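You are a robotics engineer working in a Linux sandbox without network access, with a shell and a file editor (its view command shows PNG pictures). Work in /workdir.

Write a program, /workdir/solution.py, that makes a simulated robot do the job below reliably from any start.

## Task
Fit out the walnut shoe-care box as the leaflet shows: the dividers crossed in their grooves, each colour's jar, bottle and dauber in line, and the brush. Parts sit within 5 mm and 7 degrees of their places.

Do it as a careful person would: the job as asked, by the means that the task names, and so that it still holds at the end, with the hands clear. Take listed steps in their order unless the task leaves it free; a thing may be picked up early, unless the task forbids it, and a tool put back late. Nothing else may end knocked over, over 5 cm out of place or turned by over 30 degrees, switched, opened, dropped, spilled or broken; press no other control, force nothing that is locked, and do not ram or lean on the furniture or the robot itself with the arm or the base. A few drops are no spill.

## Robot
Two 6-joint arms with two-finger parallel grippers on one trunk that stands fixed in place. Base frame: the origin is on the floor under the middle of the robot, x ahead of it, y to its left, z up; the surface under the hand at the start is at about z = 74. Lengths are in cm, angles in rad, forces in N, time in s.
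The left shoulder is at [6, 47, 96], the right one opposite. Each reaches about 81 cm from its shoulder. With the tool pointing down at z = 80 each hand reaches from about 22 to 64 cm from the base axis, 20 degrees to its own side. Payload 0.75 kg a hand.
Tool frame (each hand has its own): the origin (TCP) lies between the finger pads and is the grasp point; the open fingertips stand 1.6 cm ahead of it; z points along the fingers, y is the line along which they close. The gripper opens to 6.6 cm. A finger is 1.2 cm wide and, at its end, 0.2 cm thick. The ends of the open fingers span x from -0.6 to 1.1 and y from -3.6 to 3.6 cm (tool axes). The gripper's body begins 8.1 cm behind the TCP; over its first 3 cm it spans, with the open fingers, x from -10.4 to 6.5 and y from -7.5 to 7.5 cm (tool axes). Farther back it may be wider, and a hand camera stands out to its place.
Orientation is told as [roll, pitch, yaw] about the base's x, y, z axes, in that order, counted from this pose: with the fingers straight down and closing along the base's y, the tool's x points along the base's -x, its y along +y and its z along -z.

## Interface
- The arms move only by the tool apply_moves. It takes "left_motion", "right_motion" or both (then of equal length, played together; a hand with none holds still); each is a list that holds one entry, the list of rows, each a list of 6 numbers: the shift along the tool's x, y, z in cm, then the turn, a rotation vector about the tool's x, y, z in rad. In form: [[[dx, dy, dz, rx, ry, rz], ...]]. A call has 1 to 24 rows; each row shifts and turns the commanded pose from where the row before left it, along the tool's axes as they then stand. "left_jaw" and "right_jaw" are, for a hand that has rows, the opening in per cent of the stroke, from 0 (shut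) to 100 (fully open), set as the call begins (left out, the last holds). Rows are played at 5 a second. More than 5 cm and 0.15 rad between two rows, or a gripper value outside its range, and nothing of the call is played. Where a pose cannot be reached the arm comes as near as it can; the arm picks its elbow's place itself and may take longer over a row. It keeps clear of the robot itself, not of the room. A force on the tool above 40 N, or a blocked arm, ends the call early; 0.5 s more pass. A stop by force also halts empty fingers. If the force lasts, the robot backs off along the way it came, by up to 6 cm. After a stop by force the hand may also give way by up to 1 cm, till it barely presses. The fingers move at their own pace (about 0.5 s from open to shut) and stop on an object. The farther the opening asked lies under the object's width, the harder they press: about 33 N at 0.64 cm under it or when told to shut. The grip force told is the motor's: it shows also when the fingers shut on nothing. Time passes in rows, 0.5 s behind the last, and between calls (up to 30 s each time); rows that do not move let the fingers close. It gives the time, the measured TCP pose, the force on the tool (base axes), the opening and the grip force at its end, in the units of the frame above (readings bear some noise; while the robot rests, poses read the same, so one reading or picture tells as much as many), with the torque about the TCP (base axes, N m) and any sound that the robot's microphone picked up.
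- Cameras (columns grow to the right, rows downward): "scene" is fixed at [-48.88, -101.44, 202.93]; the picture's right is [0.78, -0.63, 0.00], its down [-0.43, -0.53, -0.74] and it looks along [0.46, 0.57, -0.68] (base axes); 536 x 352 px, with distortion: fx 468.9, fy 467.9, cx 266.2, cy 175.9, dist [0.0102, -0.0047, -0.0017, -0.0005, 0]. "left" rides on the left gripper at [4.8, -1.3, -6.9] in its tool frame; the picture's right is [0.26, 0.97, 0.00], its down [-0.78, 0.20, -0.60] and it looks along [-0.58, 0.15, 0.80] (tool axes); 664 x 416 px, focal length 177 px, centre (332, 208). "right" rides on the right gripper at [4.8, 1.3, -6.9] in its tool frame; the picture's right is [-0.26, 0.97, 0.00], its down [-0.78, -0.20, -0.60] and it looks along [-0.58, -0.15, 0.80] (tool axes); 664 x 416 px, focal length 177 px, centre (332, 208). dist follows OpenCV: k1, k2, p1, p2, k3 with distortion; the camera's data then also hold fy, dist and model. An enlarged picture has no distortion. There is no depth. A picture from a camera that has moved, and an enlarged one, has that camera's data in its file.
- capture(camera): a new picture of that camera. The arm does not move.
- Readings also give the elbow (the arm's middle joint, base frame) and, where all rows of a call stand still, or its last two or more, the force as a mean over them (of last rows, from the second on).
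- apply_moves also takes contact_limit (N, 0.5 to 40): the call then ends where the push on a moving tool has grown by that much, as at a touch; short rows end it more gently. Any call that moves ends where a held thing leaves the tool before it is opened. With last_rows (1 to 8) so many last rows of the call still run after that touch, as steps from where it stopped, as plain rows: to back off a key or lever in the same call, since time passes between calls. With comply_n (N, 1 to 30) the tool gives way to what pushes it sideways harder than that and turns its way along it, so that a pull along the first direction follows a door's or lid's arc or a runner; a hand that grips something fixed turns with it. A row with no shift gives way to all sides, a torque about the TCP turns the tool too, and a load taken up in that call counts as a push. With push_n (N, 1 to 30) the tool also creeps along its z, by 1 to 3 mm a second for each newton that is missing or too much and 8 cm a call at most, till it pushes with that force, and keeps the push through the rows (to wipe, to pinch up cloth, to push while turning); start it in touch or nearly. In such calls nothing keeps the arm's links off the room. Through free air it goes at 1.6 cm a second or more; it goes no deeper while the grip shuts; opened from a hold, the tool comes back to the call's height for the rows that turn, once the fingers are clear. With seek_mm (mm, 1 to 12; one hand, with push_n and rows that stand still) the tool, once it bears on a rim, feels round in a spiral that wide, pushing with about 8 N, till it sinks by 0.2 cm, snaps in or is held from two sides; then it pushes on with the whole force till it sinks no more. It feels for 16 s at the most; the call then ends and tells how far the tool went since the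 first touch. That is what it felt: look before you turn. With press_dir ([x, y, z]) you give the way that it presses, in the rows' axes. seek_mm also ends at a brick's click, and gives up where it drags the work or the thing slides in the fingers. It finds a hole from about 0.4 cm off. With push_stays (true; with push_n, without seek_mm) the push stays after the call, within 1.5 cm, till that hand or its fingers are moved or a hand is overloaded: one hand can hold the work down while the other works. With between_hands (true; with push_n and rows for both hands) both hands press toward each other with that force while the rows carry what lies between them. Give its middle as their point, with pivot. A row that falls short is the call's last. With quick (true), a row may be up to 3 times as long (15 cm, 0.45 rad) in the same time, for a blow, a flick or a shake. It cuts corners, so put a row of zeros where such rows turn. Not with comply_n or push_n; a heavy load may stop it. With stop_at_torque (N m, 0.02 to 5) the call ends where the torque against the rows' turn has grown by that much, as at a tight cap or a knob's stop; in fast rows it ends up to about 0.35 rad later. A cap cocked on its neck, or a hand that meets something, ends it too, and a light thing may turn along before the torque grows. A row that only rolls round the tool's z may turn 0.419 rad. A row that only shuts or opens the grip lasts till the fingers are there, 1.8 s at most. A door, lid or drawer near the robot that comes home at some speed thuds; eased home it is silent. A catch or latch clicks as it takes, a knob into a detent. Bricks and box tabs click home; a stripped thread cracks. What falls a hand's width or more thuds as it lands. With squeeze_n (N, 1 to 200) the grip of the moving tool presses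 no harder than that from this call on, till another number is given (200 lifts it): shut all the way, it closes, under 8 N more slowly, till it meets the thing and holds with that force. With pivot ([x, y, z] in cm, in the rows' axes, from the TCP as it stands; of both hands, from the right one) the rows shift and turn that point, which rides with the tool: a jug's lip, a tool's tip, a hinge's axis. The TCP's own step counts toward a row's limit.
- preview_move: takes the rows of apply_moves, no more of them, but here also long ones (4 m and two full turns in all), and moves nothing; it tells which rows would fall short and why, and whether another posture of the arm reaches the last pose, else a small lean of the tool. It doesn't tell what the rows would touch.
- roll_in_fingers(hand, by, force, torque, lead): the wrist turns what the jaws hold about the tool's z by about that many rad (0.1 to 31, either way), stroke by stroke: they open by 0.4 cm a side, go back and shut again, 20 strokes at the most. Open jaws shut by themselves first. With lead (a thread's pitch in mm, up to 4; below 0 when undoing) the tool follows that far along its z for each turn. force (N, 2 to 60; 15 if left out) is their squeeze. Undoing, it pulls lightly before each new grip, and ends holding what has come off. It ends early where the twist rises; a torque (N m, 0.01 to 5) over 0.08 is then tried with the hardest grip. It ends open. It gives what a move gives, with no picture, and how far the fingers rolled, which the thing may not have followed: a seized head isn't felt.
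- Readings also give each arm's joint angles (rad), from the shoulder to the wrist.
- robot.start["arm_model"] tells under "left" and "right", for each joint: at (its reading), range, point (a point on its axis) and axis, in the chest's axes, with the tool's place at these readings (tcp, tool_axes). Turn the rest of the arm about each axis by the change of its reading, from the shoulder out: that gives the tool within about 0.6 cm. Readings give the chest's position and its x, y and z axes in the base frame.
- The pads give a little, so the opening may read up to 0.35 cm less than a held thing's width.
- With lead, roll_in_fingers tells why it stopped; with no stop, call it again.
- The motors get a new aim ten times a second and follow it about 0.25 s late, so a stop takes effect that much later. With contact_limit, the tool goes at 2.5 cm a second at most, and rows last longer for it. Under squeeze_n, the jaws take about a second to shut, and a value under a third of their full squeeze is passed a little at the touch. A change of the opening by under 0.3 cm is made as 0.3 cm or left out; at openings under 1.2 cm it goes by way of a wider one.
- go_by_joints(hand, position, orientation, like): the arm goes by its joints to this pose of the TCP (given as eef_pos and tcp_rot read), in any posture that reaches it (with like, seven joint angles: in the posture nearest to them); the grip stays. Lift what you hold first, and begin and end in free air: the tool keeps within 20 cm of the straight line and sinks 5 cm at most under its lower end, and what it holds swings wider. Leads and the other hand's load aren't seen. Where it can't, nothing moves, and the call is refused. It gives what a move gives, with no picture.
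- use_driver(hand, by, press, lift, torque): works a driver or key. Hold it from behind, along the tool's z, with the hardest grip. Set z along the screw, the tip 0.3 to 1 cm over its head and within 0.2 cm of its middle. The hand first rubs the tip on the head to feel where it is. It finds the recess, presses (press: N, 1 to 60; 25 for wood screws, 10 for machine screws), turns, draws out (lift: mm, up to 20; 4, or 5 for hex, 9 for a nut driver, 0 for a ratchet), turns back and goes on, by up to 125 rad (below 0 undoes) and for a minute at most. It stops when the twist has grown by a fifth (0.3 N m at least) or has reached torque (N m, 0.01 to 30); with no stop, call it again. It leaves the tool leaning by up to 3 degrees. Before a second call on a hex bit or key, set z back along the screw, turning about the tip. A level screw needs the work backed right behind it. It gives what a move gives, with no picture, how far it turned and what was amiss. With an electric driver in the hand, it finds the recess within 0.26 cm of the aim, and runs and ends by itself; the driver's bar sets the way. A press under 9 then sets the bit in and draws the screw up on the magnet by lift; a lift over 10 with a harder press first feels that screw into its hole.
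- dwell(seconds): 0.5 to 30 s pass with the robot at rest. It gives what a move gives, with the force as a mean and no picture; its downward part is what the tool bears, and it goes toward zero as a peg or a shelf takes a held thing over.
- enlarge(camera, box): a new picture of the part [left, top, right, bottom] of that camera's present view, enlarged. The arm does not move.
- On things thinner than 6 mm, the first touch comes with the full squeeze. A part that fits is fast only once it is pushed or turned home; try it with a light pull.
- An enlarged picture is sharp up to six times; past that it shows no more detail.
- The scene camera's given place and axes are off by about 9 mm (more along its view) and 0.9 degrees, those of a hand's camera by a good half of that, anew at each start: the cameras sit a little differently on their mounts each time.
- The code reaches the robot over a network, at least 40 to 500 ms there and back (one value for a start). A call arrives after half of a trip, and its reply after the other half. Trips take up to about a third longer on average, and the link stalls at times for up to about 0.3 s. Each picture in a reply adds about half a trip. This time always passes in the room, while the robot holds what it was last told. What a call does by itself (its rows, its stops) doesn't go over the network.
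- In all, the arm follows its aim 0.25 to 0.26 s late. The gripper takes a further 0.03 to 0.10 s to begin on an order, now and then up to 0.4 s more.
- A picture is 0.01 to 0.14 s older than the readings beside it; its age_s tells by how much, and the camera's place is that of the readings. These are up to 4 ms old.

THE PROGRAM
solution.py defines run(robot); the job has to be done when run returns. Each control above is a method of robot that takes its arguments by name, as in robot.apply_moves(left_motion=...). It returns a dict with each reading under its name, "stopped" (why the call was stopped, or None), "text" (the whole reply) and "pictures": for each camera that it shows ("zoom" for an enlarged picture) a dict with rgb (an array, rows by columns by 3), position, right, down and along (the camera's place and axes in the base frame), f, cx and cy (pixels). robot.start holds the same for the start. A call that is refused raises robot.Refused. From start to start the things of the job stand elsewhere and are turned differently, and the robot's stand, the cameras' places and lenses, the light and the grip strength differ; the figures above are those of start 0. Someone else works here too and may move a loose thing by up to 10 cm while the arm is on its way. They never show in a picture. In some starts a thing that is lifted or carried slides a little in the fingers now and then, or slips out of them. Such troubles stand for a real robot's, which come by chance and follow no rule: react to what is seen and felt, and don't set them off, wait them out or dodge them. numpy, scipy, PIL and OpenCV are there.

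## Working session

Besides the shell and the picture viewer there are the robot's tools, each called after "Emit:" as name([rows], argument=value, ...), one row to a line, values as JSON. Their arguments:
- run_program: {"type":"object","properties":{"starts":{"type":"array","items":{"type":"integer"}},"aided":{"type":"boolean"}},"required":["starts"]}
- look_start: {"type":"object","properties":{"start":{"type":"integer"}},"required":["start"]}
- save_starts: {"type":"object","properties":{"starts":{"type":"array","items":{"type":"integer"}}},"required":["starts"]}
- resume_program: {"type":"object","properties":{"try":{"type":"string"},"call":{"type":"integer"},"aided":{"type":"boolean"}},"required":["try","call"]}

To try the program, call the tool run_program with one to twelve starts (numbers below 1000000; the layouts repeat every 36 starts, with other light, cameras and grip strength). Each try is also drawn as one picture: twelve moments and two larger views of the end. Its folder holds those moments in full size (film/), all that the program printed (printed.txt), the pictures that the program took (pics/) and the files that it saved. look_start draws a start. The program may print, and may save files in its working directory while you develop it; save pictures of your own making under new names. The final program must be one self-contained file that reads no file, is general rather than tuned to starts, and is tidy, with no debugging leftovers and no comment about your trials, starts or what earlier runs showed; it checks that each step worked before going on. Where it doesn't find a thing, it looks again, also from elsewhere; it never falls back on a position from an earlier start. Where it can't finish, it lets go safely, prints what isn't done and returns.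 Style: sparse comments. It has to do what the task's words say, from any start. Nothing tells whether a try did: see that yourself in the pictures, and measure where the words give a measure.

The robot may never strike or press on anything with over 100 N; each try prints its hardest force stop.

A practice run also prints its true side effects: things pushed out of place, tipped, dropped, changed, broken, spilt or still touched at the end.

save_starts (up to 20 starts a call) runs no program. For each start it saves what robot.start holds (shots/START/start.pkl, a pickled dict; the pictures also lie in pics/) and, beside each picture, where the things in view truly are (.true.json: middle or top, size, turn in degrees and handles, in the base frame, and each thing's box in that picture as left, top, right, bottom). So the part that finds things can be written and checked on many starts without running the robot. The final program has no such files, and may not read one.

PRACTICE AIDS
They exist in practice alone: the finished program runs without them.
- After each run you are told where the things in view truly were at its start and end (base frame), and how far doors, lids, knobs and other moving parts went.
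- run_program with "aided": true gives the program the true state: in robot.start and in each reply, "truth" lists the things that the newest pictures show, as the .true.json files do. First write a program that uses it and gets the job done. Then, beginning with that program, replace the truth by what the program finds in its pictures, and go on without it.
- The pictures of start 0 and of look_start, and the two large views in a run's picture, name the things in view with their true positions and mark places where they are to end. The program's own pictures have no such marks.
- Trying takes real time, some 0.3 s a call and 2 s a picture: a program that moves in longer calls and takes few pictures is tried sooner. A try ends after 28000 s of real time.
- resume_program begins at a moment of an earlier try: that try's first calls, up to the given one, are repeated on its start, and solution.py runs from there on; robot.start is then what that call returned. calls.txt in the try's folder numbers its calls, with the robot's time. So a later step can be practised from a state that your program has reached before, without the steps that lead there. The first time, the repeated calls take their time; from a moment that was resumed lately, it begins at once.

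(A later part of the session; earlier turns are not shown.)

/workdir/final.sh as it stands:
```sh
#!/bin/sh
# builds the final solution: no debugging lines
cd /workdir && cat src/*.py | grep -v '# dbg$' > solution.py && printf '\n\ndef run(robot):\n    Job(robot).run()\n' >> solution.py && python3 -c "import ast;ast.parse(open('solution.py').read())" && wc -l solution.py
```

```bash
cd /workdir && cat src/f_bench.py
```

```text
# ---------------------------------------------------------------- the bench as the pictures show it

SURVEY = [((33, 8, 100), -10, 10), ((52, 8, 99), -25, 22), ((44, 14, 100), -65, 15),
          ((54, 36, 99), -45, 5), ((44, 30, 99), 15, 12), ((30, 30, 101), 0, 0)]
SEARCHES, DRAGS = 5, 4
STOCK = [LONG] + [SHORT] * 3 + BOTTLES + JARS + DAUBERS + [BRUSH]


class Part:
    """A part's pose is kept in the box's frame while it is in the box, and is None while it is held or lost."""

    def __init__(self, kind):
        self.kind, self.T, self.boxed, self.seat = kind, None, False, None
        self.home, self.last = None, np.array([45.0, 0.0, TABLE])
        self.searches, self.drags = SEARCHES, DRAGS  # how many are left
        self.vain = []  # where it was reached for in vain

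    def doubt(self, T, fading):
        away = np.linalg.norm(np.array([self.last] + self.vain) - carry(T, self.kind.middle), axis=1)
        far = 0 if self.home is None else 0.015 * max(away[0] - 30, 0)
        return fading * min(away[0], 25) + far + 0.08 * (away[1:] < 3.5).sum()


class Bench:
    def __init__(self, robot):
        self.arms = [Arm(robot, hand) for hand in HANDS]
        self.calibration = Calibration(self.arms)
        self.parts, self.racks = [Part(kind) for kind in STOCK], []
        self.ground = self.busy = None
        self.first = []  # the survey's pictures
        self.just_found = False

    @property
    def box(self):
        return self.calibration.box

    def where(self, part):
        return self.box @ part.T if part.boxed else part.T

    def put(self, part, T):
        local = inv(self.box) @ T
        part.boxed = bool((np.abs(carry(local, part.kind.middle)[:2]) < (7.6, 15.05)).all())
        part.T, part.last = local if part.boxed else T, carry(T, part.kind.middle)
        part.home = part.last if part.home is None else part.home

    def things(self, without=None):
        """Shapes and poses of all that is known to stand on the table."""
        parts = [(p.kind.shape, self.where(p)) for p in self.parts if p.T is not None and p is not without]
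        return parts + self.racks + ([(BOX, self.box)] if self.calibration.place.any() else [])

    def rack_under(self, part):
        X = carry(self.where(part), part.kind.balls[:, :3]) * (1, 1, 0) + (TABLE + 0.4) * UP
        return next((shape for shape, T in self.racks if shape.distance(carry(inv(T), X)).min() < 0), None)

    def forget_racks(self, part):
        """A rack has been pushed away if a divider lies in its place."""
        X = carry(self.where(part), part.kind.balls[:, :3])
        self.racks = [(shape, T) for shape, T in self.racks if not part.kind.flat or (shape.distance(carry(inv(T), X)) < -0.1).mean() < 0.25]

    def tow(self, rack, shift):
        self.racks = [(shape, shifted(T, shift * (1, 1, 0)) if shape is rack else T) for shape, T in self.racks]

    def room(self, poses, balls, without=None, more=()):
        """For each pose, the balls' least distance from known things, and their depth in what may be a thing."""
        X = carry(poses, balls[:, :3]).reshape(-1, 3)
        radii = np.tile(balls[:, 3], len(X) // len(balls))
        free = X[:, 2] - TABLE
        for shape, T in self.things(without) + list(more):
            local = carry(inv(T), X)
            near = np.flatnonzero((np.abs(local - shape.centre) < shape.extent + 3 + radii[:, None]).all(1))
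            free[near] = np.minimum(free[near], shape.distance(local[near]))
        depth = (self.ground.height(X) if self.ground else 12) + TABLE + radii - X[:, 2]
        return (free - radii).reshape(-1, len(balls)).min(1), np.maximum(depth.reshape(-1, len(balls)).max(1), 0)

    def other(self, arm):
        return self.arms[arm is self.arms[0]]

    def company(self, arm):
        """The other hand and its load, as things."""
        other = self.other(arm)
        return [(GRIPPER, other.tool), (other.held[0].kind.shape, other.load)] if other.held else []

    def travel(self, arm, goal):
        """Takes the arm to the goal's angles, as low over everything as is safe."""
        balls, start = arm.balls, arm.now
        line = arm.true_pose(np.linspace(start, goal, 2 + int(np.abs(goal - start).max() / 0.04)))
        heights, routes = line[:, 2, 3].copy(), []
        apart = np.linalg.norm(line[:, None, :2, 3] - line[[0, -1], :2, 3], axis=2)
        excused = np.maximum(self.room(line[[0, -1]], balls)[1] - 0.4 * apart, 0).max(1)
        for rise in np.arange(0, 22, 1.5):
            line[:, 2, 3] = np.maximum(heights, min(heights[0], heights[-1]) + rise)
            path = arm.angles(line)[0]
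            free, depth = self.room(arm.true_pose(path), balls, more=self.company(arm))
            lack = np.maximum(np.minimum(0.6 + 0.5 * apart.min(1), 3.0 if arm.held else 1.8) - free, 0).max()
            routes.append((30 * lack + 2 * np.maximum(depth - excused, 0).max() + rise, rise, path, line[:, 2, 3] - heights))
            if routes[-1][0] == rise:
                break
        _, _, path, raised = min(routes, key=lambda route: route[:2])
        if raised[0] > 1:
            arm.glide(arm.true_pose(path[0]), 3.0)
        if raised[-1] > 1:
            arm.follow(path[1:])
            arm.glide(arm.true_pose(goal), 3.0)
        else:
            arm.follow(np.vstack([path[1:], goal]))

    def park(self, arm):
        goal = arm.angles(tool_pose((30, 42 * arm.side, 106), -0.2 * arm.side, 0.1))[0]
        if np.abs(arm.now - goal).max() > 0.15:
            self.travel(arm, goal)

    def call(self, arm):
        """Clears the table for this arm."""
        self.busy = self.other(arm)
        self.park(self.busy)
        self.busy = arm

    def shoot(self, arm):
        return Shot(arm, *arm.capture())

    def vantage(self, arm, target, distance, tried=(), along=None):
        """Angles from which the camera sees the target well, unlike those tried or along a line, and what they cost."""
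        radial = heading(target - arm.links.shoulder)
        choices = itertools.product(np.radians(np.arange(-90, 91, 18)), np.radians(np.arange(-10, 51, 12)), (-0.8, 0, 0.8), (0, 5))
        T = np.array([tool_pose(target, radial + a, lean, roll) @ pose((-2.5, 0, -distance - more)) for a, lean, roll, more in choices])
        c, cost = arm.angles(T)[0], arm.strain(T) + 0.1 * (np.linalg.norm(T[:, :3, 3] - target, axis=1) - distance)
        free, depth = self.room(T, gripper_balls(arm.side, OPEN), more=self.company(arm))
        cost += 10 * np.maximum(2.8 - free, 0) + 4 * depth
        eyes = (T @ arm.mount)[:, :3, 3]
        if along is not None:
            cost += 4 * np.maximum(0.6 - np.abs(unit(eyes - target) @ along), 0)
        for shape, where in self.things() + self.company(arm):
            back = inv(where)
            if shape.distance(carry(back, target)[None])[0] > 0.2:
                cost += 1.5 * shape.hides(np.tile(carry(back, target), (len(T), 1)), carry(back, eyes))
        for other in tried:
            cost += 4 * np.exp(-((c - other) ** 2).sum(1) / 0.8)
        return c[cost.argmin()], cost.min()

    def view(self, target, distance, shots=(), arms=None):
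        """A picture of the target from a new side, by the arm that takes it most easily."""
        offers = []
        for arm in arms or self.arms:
            goal, cost = self.vantage(arm, np.array(target), distance, [s.angles for s in shots if s.arm is arm])
            offers.append((cost + (arm is not self.busy) + 99 * bool(arm.held), arm, goal))
        _, arm, goal = min(offers, key=lambda offer: offer[0])
        self.call(arm)
        arm.jaw = arm.jaw if arm.held else OPEN
        self.travel(arm, goal)
        return self.shoot(arm)

    def watch(self, arm, target):
        """A picture by the free hand, which sees from the side how this one holds its part."""
        other = self.other(arm)
        self.travel(other, self.vantage(other, target, 13, along=arm.tool[:3, 1])[0])
        return self.shoot(other)

    def anchor(self, shot):
        """Ties a picture to the box, if it shows it."""
        appears = self.check_box(shot)
        shot.camera = self.box @ inv(appears) @ shot.camera
        return shot

    def blockers(self, shot, without=None):
        held = shot.arm.held
        own = [(held[0].kind.shape, shot.tool @ inv(held[1]))] if held and held[0] is not without else []
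        return self.things(without) + own + self.company(shot.arm)

    def box_share(self, shot):
        return shot.sees(carry(self.box, grid((-7, 0, 7), (-14, -7, 0, 7, 14), [RIM]))).mean()

    def see_box(self, shot):
        """Refines the calibration by a picture. Gives the box's pose as it appears there, and whether the picture speaks against it."""
        if not self.box_share(shot):
            return None, False
        blockers = [(shape, T) for shape, T in self.blockers(shot) if shape is not BOX]
        freedom = self.calibration.freedom(shot)
        found = fit([(shot, BOX, self.box)], freedom, blockers)
        print("   box fit", round(found.score, 2), round(found.weakest, 2), found.count, gap(self.box, found.motion @ self.box).round(3))  # dbg
        if found.weakest < 0.37 or found.count < 40:
            return None, found.count > 40 and found.weakest < (0.33 if found.count > 100 else 0.2)
        appears = inv(shot.camera) @ found.motion @ self.box
        self.calibration.update(shot, freedom, found)
        return shot.camera @ appears, False

    def check_box(self, shot):
        """The box's pose as a picture shows it, or as it is known where the picture can't tell."""
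        appears, denied = self.see_box(shot)
        if denied and not self.just_found:
            raise BoxMoved("the box isn't where it was")
        return self.box if appears is None else appears

    def find_box(self, shots):
        chart = Chart(shots, (10, -46), (86, 44), 0.6)
        self.calibration.put_box(chart.peaks(BOX_PROBES, np.eye(4), np.radians(np.arange(0, 360, 8)), 1)[0][1])
        rough, guesses = self.box, []
        shots = sorted(shots, key=lambda s: -self.box_share(s) / np.linalg.norm(s.eye - rough[:3, 3]) ** 0.5)
        for flip, along in itertools.product((np.eye(4), HALF_TURN), (-3, 3)):
            T = rough @ pose((0, along, 0)) @ flip
            fits = [fit([(s, BOX, T)], loose(rough[:3, 3], (1.5, 2, 1), (0.03, 0.03, 0.08))) for s in shots[:3]]
            guesses.append((np.mean([f.score for f in fits]), max(fits, key=lambda f: f.score).motion @ T))
        self.calibration.put_box(max(guesses, key=lambda guess: guess[0])[1], 1.5)
        return sum(self.see_box(s)[0] is not None for s in shots if self.box_share(s) > 0.3) > 1

    def plain(self, part, T, shot):
        """The share of a part at T that a picture would show."""
        size = part.kind.size
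        X = carry(T, grid(*[(-a / 2.5, a / 2.5) for a in size[:2]], size[2] * np.array([0.4, 1])))
        seen = shot.sees(X)
        for shape, where in self.blockers(shot, part):
            seen &= ~shape.hides(carry(inv(where), X), carry(inv(where), shot.eye))
        return seen.mean()

    def measure(self, part, T, shots, shift=0.4, tilt=0.0):
        """Fits a part, near T, to the pictures that show it best."""
        kind = part.kind
        worth = [self.plain(part, T, shot) ** 2 / np.linalg.norm(shot.eye - T[:3, 3]) for shot in shots]
        best = [shots[k] for n, k in enumerate(np.argsort(worth)[:-5:-1]) if n == 0 or worth[k] > 0.005]
        upright = T[2, 2] > 0.99
        turns = (tilt * (not (kind.flat and upright and tilt < 0.1)), tilt, 0 if kind.round and upright else shift / 8 + tilt)
        freedom = loose(carry(T, kind.middle), (shift, shift, 0.12 + 4 * tilt), turns, turn([0, 0, heading(T[:3, 0])]))
        found = fit([(shot, kind.shape, T) for shot in best], freedom, self.things(part))
        return found.score * min(1, found.count / 25), found.motion @ T

    def measure_either(self, part, T, shots, shift, tilt):
        """As measure, but a divider that doesn't stand is also tried with its edges swapped, if a picture shows its face."""
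        face = part.kind.flat and any(abs(carry(inv(T), shot.eye)[1]) > 4 for shot in shots)
        flips = [np.eye(4)] + [about(part.kind.middle, (np.pi, 0, 0))] * bool(face and T[2, 2] < 0.9)
        return max((self.measure(part, T @ flip, shots, shift, tilt) for flip in flips), key=lambda found: found[0])

    def crowded(self, part, T):
        """Tells whether a known thing is in the way of a part at T, or is so much in line with it as to be taken for it."""
        X = carry(T, part.kind.balls[:, :3])
        holders = (LONG.rack, SHORT.rack) if part.kind.flat else (part.kind.rack,)
        things = [(shape, where, 0.7 * (shape is part.kind.shape), 0.25) for shape, where in self.things(part) if shape not in holders]
        if part.kind.flat and abs(T[2, 1]) < 0.5:
            things += [(other.kind.shape, self.where(other), 1.5, 0.45) for other in self.parts if other.seat and other.kind.flat]
        return any((shape.distance(carry(inv(where), X)) < margin).mean() > share for shape, where, margin, share in things)

    def sighting(self, part, T, chart, probes, shift, tilt):
        """Fits a part near T and rates it by colours and edges. What stood there in the first pictures is a fixture."""
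        kind, likely = part.kind, chart.rate(probes, T)
        score, T = self.measure_either(part, T, chart.views, shift, tilt)
        if score < 0.25 or self.crowded(part, T):
            return 0, T
        sunk = max(TABLE - carry(T, kind.balls[:, :3])[:, 2].min(), 0)
        rating = max(likely, chart.rate(probes, T)) + 1.5 * score - sunk - tilt * kind.flat
        if self.first:
            middle, homes = carry(T, kind.middle), [other.home for other in self.parts if other.kind is kind]
            rating -= 0.03 * max(self.ground.height(middle[None])[0] - kind.size[2] - 1, 0)
            if rating > 0.7 and all(home is not None and np.linalg.norm(middle - home) > 2 for home in homes):
                rating -= 1.5 * max(self.measure(part, T, self.first, 0.15, 0.02)[0] - 0.25, 0)
        return rating, T

    def find(self, part, chart, demand=0.0, fading=0.0):
        """Looks for a part all over a chart. With fading, a sighting counts for less the farther it is from the last."""
        kind, guesses = part.kind, []
        rests = kind.rests[:1] if part.home is None else kind.rests
        beyond = (np.abs(carry(inv(self.box), chart.floor)[..., :2]) - (7.6, 15.05)).max(-1)
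        for rest in rests:
            allowed = beyond < kind.size.max() / 4 if rest.boxed else beyond > 0
            peaks = chart.peaks(rest.probes, rest.T, rest.yaws, 2 if rest.tilt else 14 if kind is SHORT else 5, allowed)
            guesses += [(likely - rest.tilt - part.doubt(T, fading), rest, T) for likely, T in peaks if likely > 0.3 and not self.crowded(part, T)]
        guesses = sorted(guesses, key=lambda guess: -guess[0])[:3 + len(rests) // 2]
        found = [self.sighting(part, T, chart, rest.probes, 0.4 + 2 * rest.tilt, rest.tilt) for _, rest, T in guesses]
        if not found:
            return False
        rating, T = max(found, key=lambda sighting: sighting[0] - part.doubt(sighting[1], fading))
        if len(rests) > 1 and kind.round and rating < kind.sure + 0.3:
            head = kind.size[2] - 1.2
            for tilt, azimuth in grid((0.45, 0.9, 1.35), np.arange(10) * np.pi / 5):
                askew = pose(carry(T, head * UP), turn([0, 0, azimuth]) @ turn([0, tilt, 0])) @ pose(-head * UP)
                found.append(self.sighting(part, askew, chart, kind.bulk, 0.9, 0.2))
        rating, T = max(((rating - part.doubt(T, fading), T) for rating, T in found), key=lambda sighting: sighting[0])
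        print("   find", kind.name, len(rests), round(rating, 2), 0, np.r_[carry(T, kind.middle), T[2, :3]].round(2))  # dbg
        if rating > kind.sure + demand:
            self.put(part, T)
            self.forget_racks(part)
        elif not fading:
            part.last = carry(T, kind.middle)
        return part.T is not None

    def locate(self, part):
        """Looks for a part around where it was last, from more and more sides, then all over the table."""
        part.T, part.seat, shots = None, None, []
        demand = (0.2 if part.home is None else 0.45) - 0.06 * (SEARCHES - part.searches)
        part.searches -= 1
        centre = np.r_[part.last[:2], TABLE + 3]
        for reach in (0, 0, 0, 0, 9, 9, 9):
            angle = 2.1 * len(shots)
            shots.append(self.anchor(self.view(centre + reach * np.array([math.cos(angle), math.sin(angle), 0]), 22, shots)))
            chart = Chart(shots, centre[:2] - 21 - reach, centre[:2] + 21 + reach)
            if len(shots) > 2 and self.find(part, chart, demand - 0.075 * len(shots), 0.01):
                return True
        part.vain += [part.last] if part.home is None else []
        return self.find(part, Chart(shots + self.look_round()))

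    def roll_call(self, shot, but=None):
        """Notes as lost the loose parts that a picture should show plainly and doesn't; tells whether all are there."""
        complete = True
        for part in self.parts:
            if part.T is not None and part.seat is None and part is not but:
                T = self.where(part)
                near = np.linalg.norm(carry(T, part.kind.middle) - shot.eye) < 22
                if near and self.plain(part, T, shot) > 0.7 and self.measure(part, T, [shot], 0.3)[0] < 0.12:
                    print("   MISSING", part.kind.name, self.measure(part, T, [shot], 0.3)[0])  # dbg
                    part.T, complete = None, False
        return complete

    def relocate_box(self):
        centre, shots = self.box[:3, 3] + 3 * UP, []
        for _ in range(3):
            shots.append(self.view(centre, 26, shots))
        self.just_found = self.find_box(shots) or self.find_box(self.look_round())
        return self.just_found

    def look_round(self):
        shots = []
        for arm in self.arms:
            if arm.held:
                continue
            self.call(arm)
            arm.jaw, takes = OPEN, []
            for (x, y, z), azimuth, lean in SURVEY:
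                self.travel(arm, arm.angles(tool_pose((x, y * arm.side, z), math.radians(azimuth) * arm.side, math.radians(lean)))[0])
                takes.append(arm.capture())
            if self.ground is None:
                learn_camera(arm, takes)
            shots += [Shot(arm, *take) for take in takes]
        return shots

    def survey(self):
        shots = self.look_round()
        found = self.find_box(shots)
        for arm in self.arms[::-1]:
            near = []
            for offset in ((0, 0, 3), (0, 0, 3), (0, 0, 3), (10, 14 * arm.side, 3)):
                near.append(self.view(self.box[:3, 3] + offset, 20, near, [arm]))
                if self.box_share(near[-1]) > 0.3:
                    found = self.see_box(near[-1])[0] is not None
            shots += near
        if not found and not self.relocate_box():
            return False
        for shot in shots:
            shot.refresh()
        chart = Chart(shots)
        self.ground = Ground(chart, self.box)
        for part in self.parts:
            self.find(part, chart)
        self.racks = [(p.kind.rack, shifted(p.T, (0, 0, TABLE - p.T[2, 3]))) for p in self.parts if p.T is not None and p.kind.rack]
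        self.ground.explain(self.things())
        self.first = shots
        return True
```

```bash
cd /workdir && cat src/g_plan.py
```

```text
# ---------------------------------------------------------------- planning

LIFT, STAGE = 4.4, 9.0  # how far a part is raised after a pick, and from how far a hand comes to take one over
HANDOVER = 12.0
SPREAD = 5.8  # fingertips this far apart miss a divider's slots


class Seat:
    """A place for a part, in the box's frame if it lies in the box."""

    def __init__(self, kind, T, boxed=True):
        self.kind, self.T, self.boxed = kind, T, boxed

    def offset(self, T):
        """How far a part's middle lies from its place, and by what angle it is turned out of it."""
        D = inv(self.T) @ T
        angle = math.atan2(np.linalg.norm(D[:2, 2]), D[2, 2])
        if not self.kind.round:
            angle = math.hypot(angle, math.atan2(D[1, 0], abs(D[0, 0])))
        return np.linalg.norm(carry(D, self.kind.middle) - self.kind.middle), angle

    def holds(self, T):
        shift, angle = self.offset(T)
        return shift < (0.42 if self.kind.size[1] > 3 else 0.32) and angle < 0.1


STEPS = [[Seat(LONG, planar(*CROSS, FLOOR, np.pi / 2))],
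         [Seat(SHORT, planar(CROSS[0], y, FLOOR, 0)) for y in GROOVES],
         [Seat(kind, pose((JAR_ROW, y, FLOOR))) for kind, y in zip(JARS, COLUMNS)],
         [Seat(kind, pose((BOTTLE_ROW, y, FLOOR))) for kind, y in zip(BOTTLES, COLUMNS)],
         [Seat(kind, pose((HOLE_ROW, y, FLOOR))) for kind, y in zip(DAUBERS, COLUMNS)],
         [Seat(BRUSH, pose((0, BAY, FLOOR)))]]


class Leg:
    """One pick and one placing: the arm, its grasp in the part's frame, and the part's turns at both ends. Or a drag along a route."""

    def __init__(self, cost=np.inf, part=None, seat=None, arm=None, grips=None, grasp=None, turns=None, route=None):
        self.cost, self.part, self.seat, self.arm, self.grips, self.grasp, self.turns = cost, part, seat, arm, grips, grasp, turns
        self.route, self.relay = route, False


def cheapest(legs):
    return min(legs, key=lambda leg: leg.cost, default=Leg())


def routes(cells, passable):
    """The shortest ways from the middle of a grid to its passable cells, as lists of their numbers, the nearest first."""
    numbers = {cells[k]: k for k in np.flatnonzero(passable)}
    found = [[numbers.pop((0, 0))]] if (0, 0) in numbers else []
    for route in found:
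        i, j = cells[route[-1]]
        found += [route + [numbers.pop((i + a, j + b))] for a, b in grid((0, 1, -1), (0, 1, -1)) if (i + a, j + b) in numbers]
    return found


class Planner:
    """Chooses arms and grasps. A part gets to its seat at once, by way of a station, or from hand to hand."""

    def __init__(self, bench):
        self.bench, self.known = bench, {}
        self.failures, self.misses = [], collections.Counter()

    def costs(self, arm, part, T, grips, grasp=None, more=()):
        """The cost of holding the part at T, for each of its turns and grasps."""
        tools = T @ part.kind.turns[:, None] @ (grips.poses if grasp is None else grasp)
        cost = 0.7 * arm.strain(tools) + 0.3 * arm.strain(shifted(tools, LIFT * UP)) + 1.5 * (1 + tools[..., 2, 2])
        cost[(np.abs(tools[..., 2, 1]) > grips.slant) | (tools[..., 2, 2] > -0.4 + 0.2 * (grasp is not None))] = np.inf
        fair = np.isfinite(cost)
        if fair.any():
            balls = gripper_balls(arm.side, grips.gape)
            body = balls[:, 3] > 1.5
            balls[~body, 3] *= 1 if grips is part.kind.grips else 0.5
            fingers, depth = self.bench.room(tools[fair], balls[~body], part, more)
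            rest, deeper = self.bench.room(tools[fair], balls[body], part, more)
            cost[fair] += (8 * np.maximum(0.5 - fingers, 0) ** 2 + 2 * np.maximum(1.5 - rest, 0) ** 2 + 0.15 * np.maximum(depth, deeper)
                           + np.where((fingers < -0.15) | (rest < 0.1), np.inf, 0))
            for hand, tool in self.failures:
                if hand == arm.hand:
                    cost[fair] += 1.5 * np.exp(-((tools[fair] - tool) ** 2 * (20, 20, 20, 1)).sum((1, 2)) / 4)
        return cost

    def options(self, arm, part, T):
        key = arm.hand, id(part), T.tobytes()
            self.known[key] = self.costs(arm, part, T, part.kind.grips)

    def leg(self, part, source, seat):
        kind, legs = part.kind, []
        for arm in self.bench.arms:
            pick, place = self.options(arm, part, source), self.options(arm, part, self.bench.where(seat))
            cost = pick.min(0) + place.min(0) + kind.grips.awkward + 3 * self.misses[arm, seat]
            g = cost.argmin()
            legs.append(Leg(cost[g], part, seat, arm, kind.grips, kind.grips.poses[g], kind.turns[[pick[:, g].argmin(), place[:, g].argmin()]]))
        return cheapest(legs)

    def lift(self, part, T):
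        """The leg that takes up a part at T by a spare grasp, for the other hand."""
        kind, legs = part.kind, []
        for arm in self.bench.arms:
            cost, balls = self.costs(arm, part, T, kind.spare) + kind.spare.awkward + HANDOVER, gripper_balls(arm.side, kind.spare.gape)
            free = self.bench.room(T @ kind.turns[:, None] @ kind.spare.poses, balls[balls[:, 3] > 0.4], part)[0]
            cost += 4 * np.maximum(0.8 - free.reshape(cost.shape), 0) * kind.flat
            t, g = np.unravel_index(cost.argmin(), cost.shape)
            legs.append(Leg(cost[t, g], part, None, arm, kind.spare, kind.spare.poses[g], kind.turns[[t]]))
        return cheapest(legs)

    def press(self, arm, part, T):
        """The tool's poses that put both fingertips on a lying divider at each of the places T, and their costs."""
        bench, balls = self.bench, gripper_balls(arm.side, SPREAD)
        spots = carry(T, [part.kind.middle])[:, 0] + 0.4 * UP
        ways = grid(heading(T[0, :3, 0]) + np.array([-np.pi / 2, np.pi / 2]), np.arange(-0.4, 0.7, 0.2))
        tools = np.array([tool_pose((0, 0, 0), *way) @ pose((-PAD, 0, -TIP)) for way in ways])
        tools = np.array([shifted(tools, spot) for spot in spots])
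        free = bench.room(shifted(tools, UP), balls[balls[:, 3] > 0.4], part)[0].reshape(len(T), -1)
        return tools, arm.strain(tools) + 2 * (1 + tools[..., 2, 2]) + np.where(free < 0.1, np.inf, 2 * np.maximum(1 - free, 0))

    def leeway(self, part, rack, moves):
        """Tells for each move of a lying part, the middle one being none, if it does no harm, and how hemmed in it leaves the part's ends."""
        bench, points = self.bench, carry(self.bench.where(part), part.kind.balls[:, :3])
        towed = [carry(T, grid(*np.linspace(*rack.bounds, 6).T[:2], [0.8])) for shape, T in bench.racks if shape is rack]
        X, here = carry(moves, np.vstack([points] + towed)), len(moves) // 2
        free = np.array([shape.distance(carry(inv(T), X)) for shape, T in bench.things(part) if shape is not rack])
        risk = bench.ground.height(X.reshape(-1, 3)).reshape(len(X), -1).max(1)
        risk += np.maximum(bench.ground.front - 1 - X[:, :len(points), 0].min(1), 0)
        harmless = (free.min(2) > np.minimum(free[:, [here]].min(2), 0.6) - 0.15).all(0) & (risk <= risk[here])
        ends = np.maximum(free[..., :4].min((0, 2)), free[..., len(points) - 4:len(points)].min((0, 2)))
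        return harmless, 2 * np.clip(2.5 - ends, 0, 2.5)

    def drag(self, part):
        """The leg that draws a lying divider to where the fingers get round one of its ends. A rack under it goes along."""
        bench, T = self.bench, self.bench.where(part)
        if not part.kind.flat or part.boxed or abs(T[2, 1]) < 0.5 or not part.drags:
            return None
        cells, rack = grid(range(-16, 17), range(-12, 13)), bench.rack_under(part)
        shifts = carry(planar(0, 0, 0, heading(T[:3, 0])), np.c_[cells, np.zeros(len(cells))])
        moves, here = np.array([pose(shift) for shift in shifts]), len(cells) // 2
        passable, tight = self.leeway(part, rack, moves)
        least, best = self.lift(part, T).cost + tight[here] * (1 + len(part.vain)) - 4, None
        for arm in bench.arms:
            tools, cost = self.press(arm, part, moves @ T)
            way = (cost[here] + 0.3 * np.median(np.minimum(cost[passable], 10), 0)).argmin()
            for route in routes(cells, passable & np.isfinite(cost[:, way])):
                end = route[-1]
                total = cost[route, way].max() + 0.1 * len(route) + tight[end]
                if len(route) > 2 and tight[end] < 3.5 and total + HANDOVER < least:
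                    bench.tow(rack, shifts[end])
                    total += self.lift(part, moves[end] @ T).cost
                    bench.tow(rack, -shifts[end])
                    if total < least:
                        least, best = total, Leg(total, part, arm=arm, route=tools[route, way])
        return best

    def stations(self, part):
        """Free places where the part can wait for another grasp."""
        bench, kind = self.bench, part.kind
        seats = STEPS[4] if kind in DAUBERS else STEPS[2] + STEPS[3] if kind.round else []
        seats = [s for s in seats if not bench.crowded(part, bench.where(s))]
        if kind in DAUBERS:
            return seats
        yaws = [0] if kind.round else np.arange(6) * np.pi / 6
        spots = np.array([planar(x, y, TABLE, yaw) for x, y, yaw in grid(np.arange(bench.ground.front, 60, 3.0), np.arange(-27, 28, 3.0), yaws)])
        spots = spots[bench.ground.bears(spots, kind.balls) & (bench.room(shifted(spots, 2 * UP), kind.balls, part)[0] > 1.5)]
        reach = np.max([np.linalg.norm(spots[:, :3, 3] - arm.links.shoulder, axis=1) for arm in bench.arms], 0)
        return seats + [Seat(kind, T, False) for T in spots[np.argsort(reach, kind="stable")][:8 if kind.round else 30]]

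    def by_way_of(self, part, station, goals):
        """What it costs to stop at a station, and to go on from there."""
        toll = 2.5 if part.kind in JARS + BOTTLES else 4.0
        return toll + cheapest(self.leg(part, self.bench.where(station), seat) for seat in goals).cost

    def plan(self, part, seat, direct=True):
        """The first leg of the easiest way to the seat."""
        source = self.bench.where(part)
        best = self.leg(part, source, seat) if direct else Leg()
        for station in self.stations(part) if best.cost > 4 else ():
            first = self.leg(part, source, station)
            if station is not seat and first.cost + 2.5 < best.cost:
                first.cost, first.relay = first.cost + self.by_way_of(part, station, [seat]), True
                best = cheapest([best, first])
        return cheapest([best, self.drag(part) or self.lift(part, source)]) if direct and best.cost > HANDOVER else best

    def onward(self, arm, seat):
        """The leg that takes the held part, as it sits in the fingers, to a seat."""
        part, grasp = arm.held
        cost = self.costs(arm, part, self.bench.where(seat), arm.grips, grasp)[:, 0] + 3 * self.misses[arm, seat]
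        return Leg(cost.min(), part, seat, arm, arm.grips, grasp, part.kind.turns[[0, cost.argmin()]])

    def meeting_poses(self, giver):
        """Poses of the held part between the arms, with what they cost the giver."""
        bench, (part, grasp) = self.bench, giver.held
        angles = grid(-giver.side * np.radians(np.arange(0, 121, 20)), np.radians(np.arange(0, 91, 15)), np.radians(np.arange(0, 360, 20)))
        tools = np.array([tool_pose((0, 0, 0), *a) for a in angles])
        tools = shifted(tools, -carry(tools @ inv(grasp), [part.kind.middle])[:, 0])
        tools = np.concatenate([shifted(tools, point) for point in grid((32, 40), [0], (TABLE + 15, TABLE + 22))])
        cost = giver.strain(tools) + giver.strain(backed(tools, 6)) + np.maximum(0.3 + giver.side * tools[:, 1, 2], 0) * 10
        tools, cost = tools[cost < 3], cost[cost < 3]
        free, depth = bench.room(tools, giver.balls)
        return tools @ inv(grasp), cost + 2 * np.maximum(3 - free, 0) + depth + 0.03 * (tools[:, 2, 3] - TABLE)

    def handover(self, giver, grips, onward):
        """The leg in which the other hand takes the held part in the air, given what each of its grasps costs from then on."""
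        bench, (part, grasp), taker = self.bench, giver.held, self.bench.other(giver)
        places, base = self.meeting_poses(giver)
        theirs, mine = gripper_balls(giver.side, giver.opening + 1.2), gripper_balls(taker.side, grips.gape)
        points, legs = carry(np.array([grasp, backed(grasp, 3)]), theirs[:, :3]), []
        for g, turned in grid(np.flatnonzero(np.isfinite(onward)), part.kind.turns[::1 + part.kind.round]):
            tool = turned @ grips.poses[g]
            own = carry(np.array([backed(tool, d) for d in (0, 2, 5)]), mine[:, :3])
            space = (np.linalg.norm(own[:, :, None, None] - points, axis=-1) - mine[:, 3, None, None] - theirs[:, 3]).min(axis=(0, 2, 3))
            tight = 3 * np.maximum(np.where(mine[:, 3] > 1.5, 2.5, 1.2) - space, 0).max() ** 2
            if space.min() > 0.4 and len(places):
                tools = places @ tool
                cost = base + taker.strain(tools) + taker.strain(backed(tools, STAGE)) + np.maximum(0.3 + taker.side * tools[:, 1, 2], 0) * 10
                few = np.argsort(cost)[:6]
                free, depth = bench.room(tools[few], mine)
                cost = cost[few] + 2 * np.maximum(3 - free, 0) + depth + onward[g] + grips.awkward[g] + tight
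                legs.append(Leg(cost.min(), part, Seat(part.kind, places[few[cost.argmin()]], False), taker, grips, grips.poses[g], [turned]))
        return cheapest(legs)

    def go_on(self, arm, goals, due):
        """The next leg for a held part. Its goals may be taken now only if they are due."""
        self.known, part, taker = {}, arm.held[0], self.bench.other(arm)
        kind, direct = part.kind, goals if due else []
        stops = [(seat, 0.0) for seat in direct] + [(s, self.by_way_of(part, s, goals)) for s in self.stations(part) if s not in direct]
        best = Leg()
        for seat, later in stops if arm.grips is kind.grips else ():
            leg = self.onward(arm, seat)
            leg.cost, leg.relay = leg.cost + min(later, 40), seat not in direct
            best = cheapest([best, leg])
        if best.cost > 25 and stops:
            onward = np.min([self.options(taker, part, self.bench.where(seat)).min(0) + later for seat, later in stops], 0)
            best = cheapest([best, self.handover(arm, kind.grips, onward + HANDOVER)])
        return best if best.cost < 60 else self.handover(arm, kind.spare, np.zeros(len(kind.spare.poses)))

    def bars(self, seats, part):
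        """Tells whether filling the seats would put a loose part out of the hands' reach."""
        bench, grips = self.bench, part.kind.grips
        if part.T is None or part.seat:
            return False
        coming = [(seat.kind.shape, bench.where(seat)) for seat in seats]
        now, later = (np.min([self.costs(arm, part, bench.where(part), grips, more=more) + grips.awkward for arm in bench.arms])
                      for more in ((), coming))
        return later > now + 2

    def next_leg(self, seats):
        """Among the open seats of a step, those whose parts have to change hands come first."""
        self.known = {}
        brush = self.bench.parts[-1]
        if seats[0].kind in DAUBERS and self.bars(seats, brush):
            leg = self.plan(brush, STEPS[-1][0], direct=False)
            if np.isfinite(leg.cost):
                return leg
        legs = [self.plan(part, seat) for seat in seats for part in self.bench.parts
                if part.kind is seat.kind and part.T is not None and part.seat is None]
        legs = [leg for leg in legs if np.isfinite(leg.cost)]
        waiting = [leg for leg in legs if leg.part.boxed]
        relays = [leg for leg in legs if leg.relay]
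        if seats[0].kind is SHORT or not legs:
            return min(waiting or legs, key=lambda leg: leg.cost, default=None)
        return max(waiting or relays or legs, key=lambda leg: leg.cost)
```

```bash
cd /workdir && ./final.sh && python3 dev/lint.py && cp solution.py final_059.py && cp -r src src_059 && grep -n '#' solution.py
```

```text
2170 solution.py
defined once only: []
attrs never read: set()
longest line 147
18:# ---------------------------------------------------------------- geometry
110:# ---------------------------------------------------------------- shapes
234:# The box's frame: x towards the rail with the holes, y away from the brush bay, z from the table.
329:# The fingers' middle lies beside the TCP by PAD along the tool's x; their ends are TIP ahead of it.
370:# ---------------------------------------------------------------- pictures and fitting
373:# Shades of each material beside a table of the colour above, the first two as lit from the top, and the leeway of their hue.
608:# ---------------------------------------------------------------- arms
614:DECK = np.array([14.0, 82.0])  # x and z of the front edge of the robot's own body
694:        self.error = np.zeros(12)  # joint offsets, the fingers' shift, the camera's turn
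695:        self.band = np.array([1.4, 23, 5, 1.5, 4, 2]) / 1000  # half of what each joint's friction swallows
873:# ---------------------------------------------------------------- what is where
1195:# ---------------------------------------------------------------- the bench as the pictures show it
1209:        self.searches, self.drags = SEARCHES, DRAGS  # how many are left
1210:        self.vain = []  # where it was reached for in vain
1224:        self.first = []  # the survey's pictures
1547:# ---------------------------------------------------------------- planning
1549:LIFT, STAGE = 4.4, 9.0  # how far a part is raised after a pick, and from how far a hand comes to take one over
1551:SPREAD = 5.8  # fingertips this far apart miss a divider's slots
1811:# ---------------------------------------------------------------- the job
```

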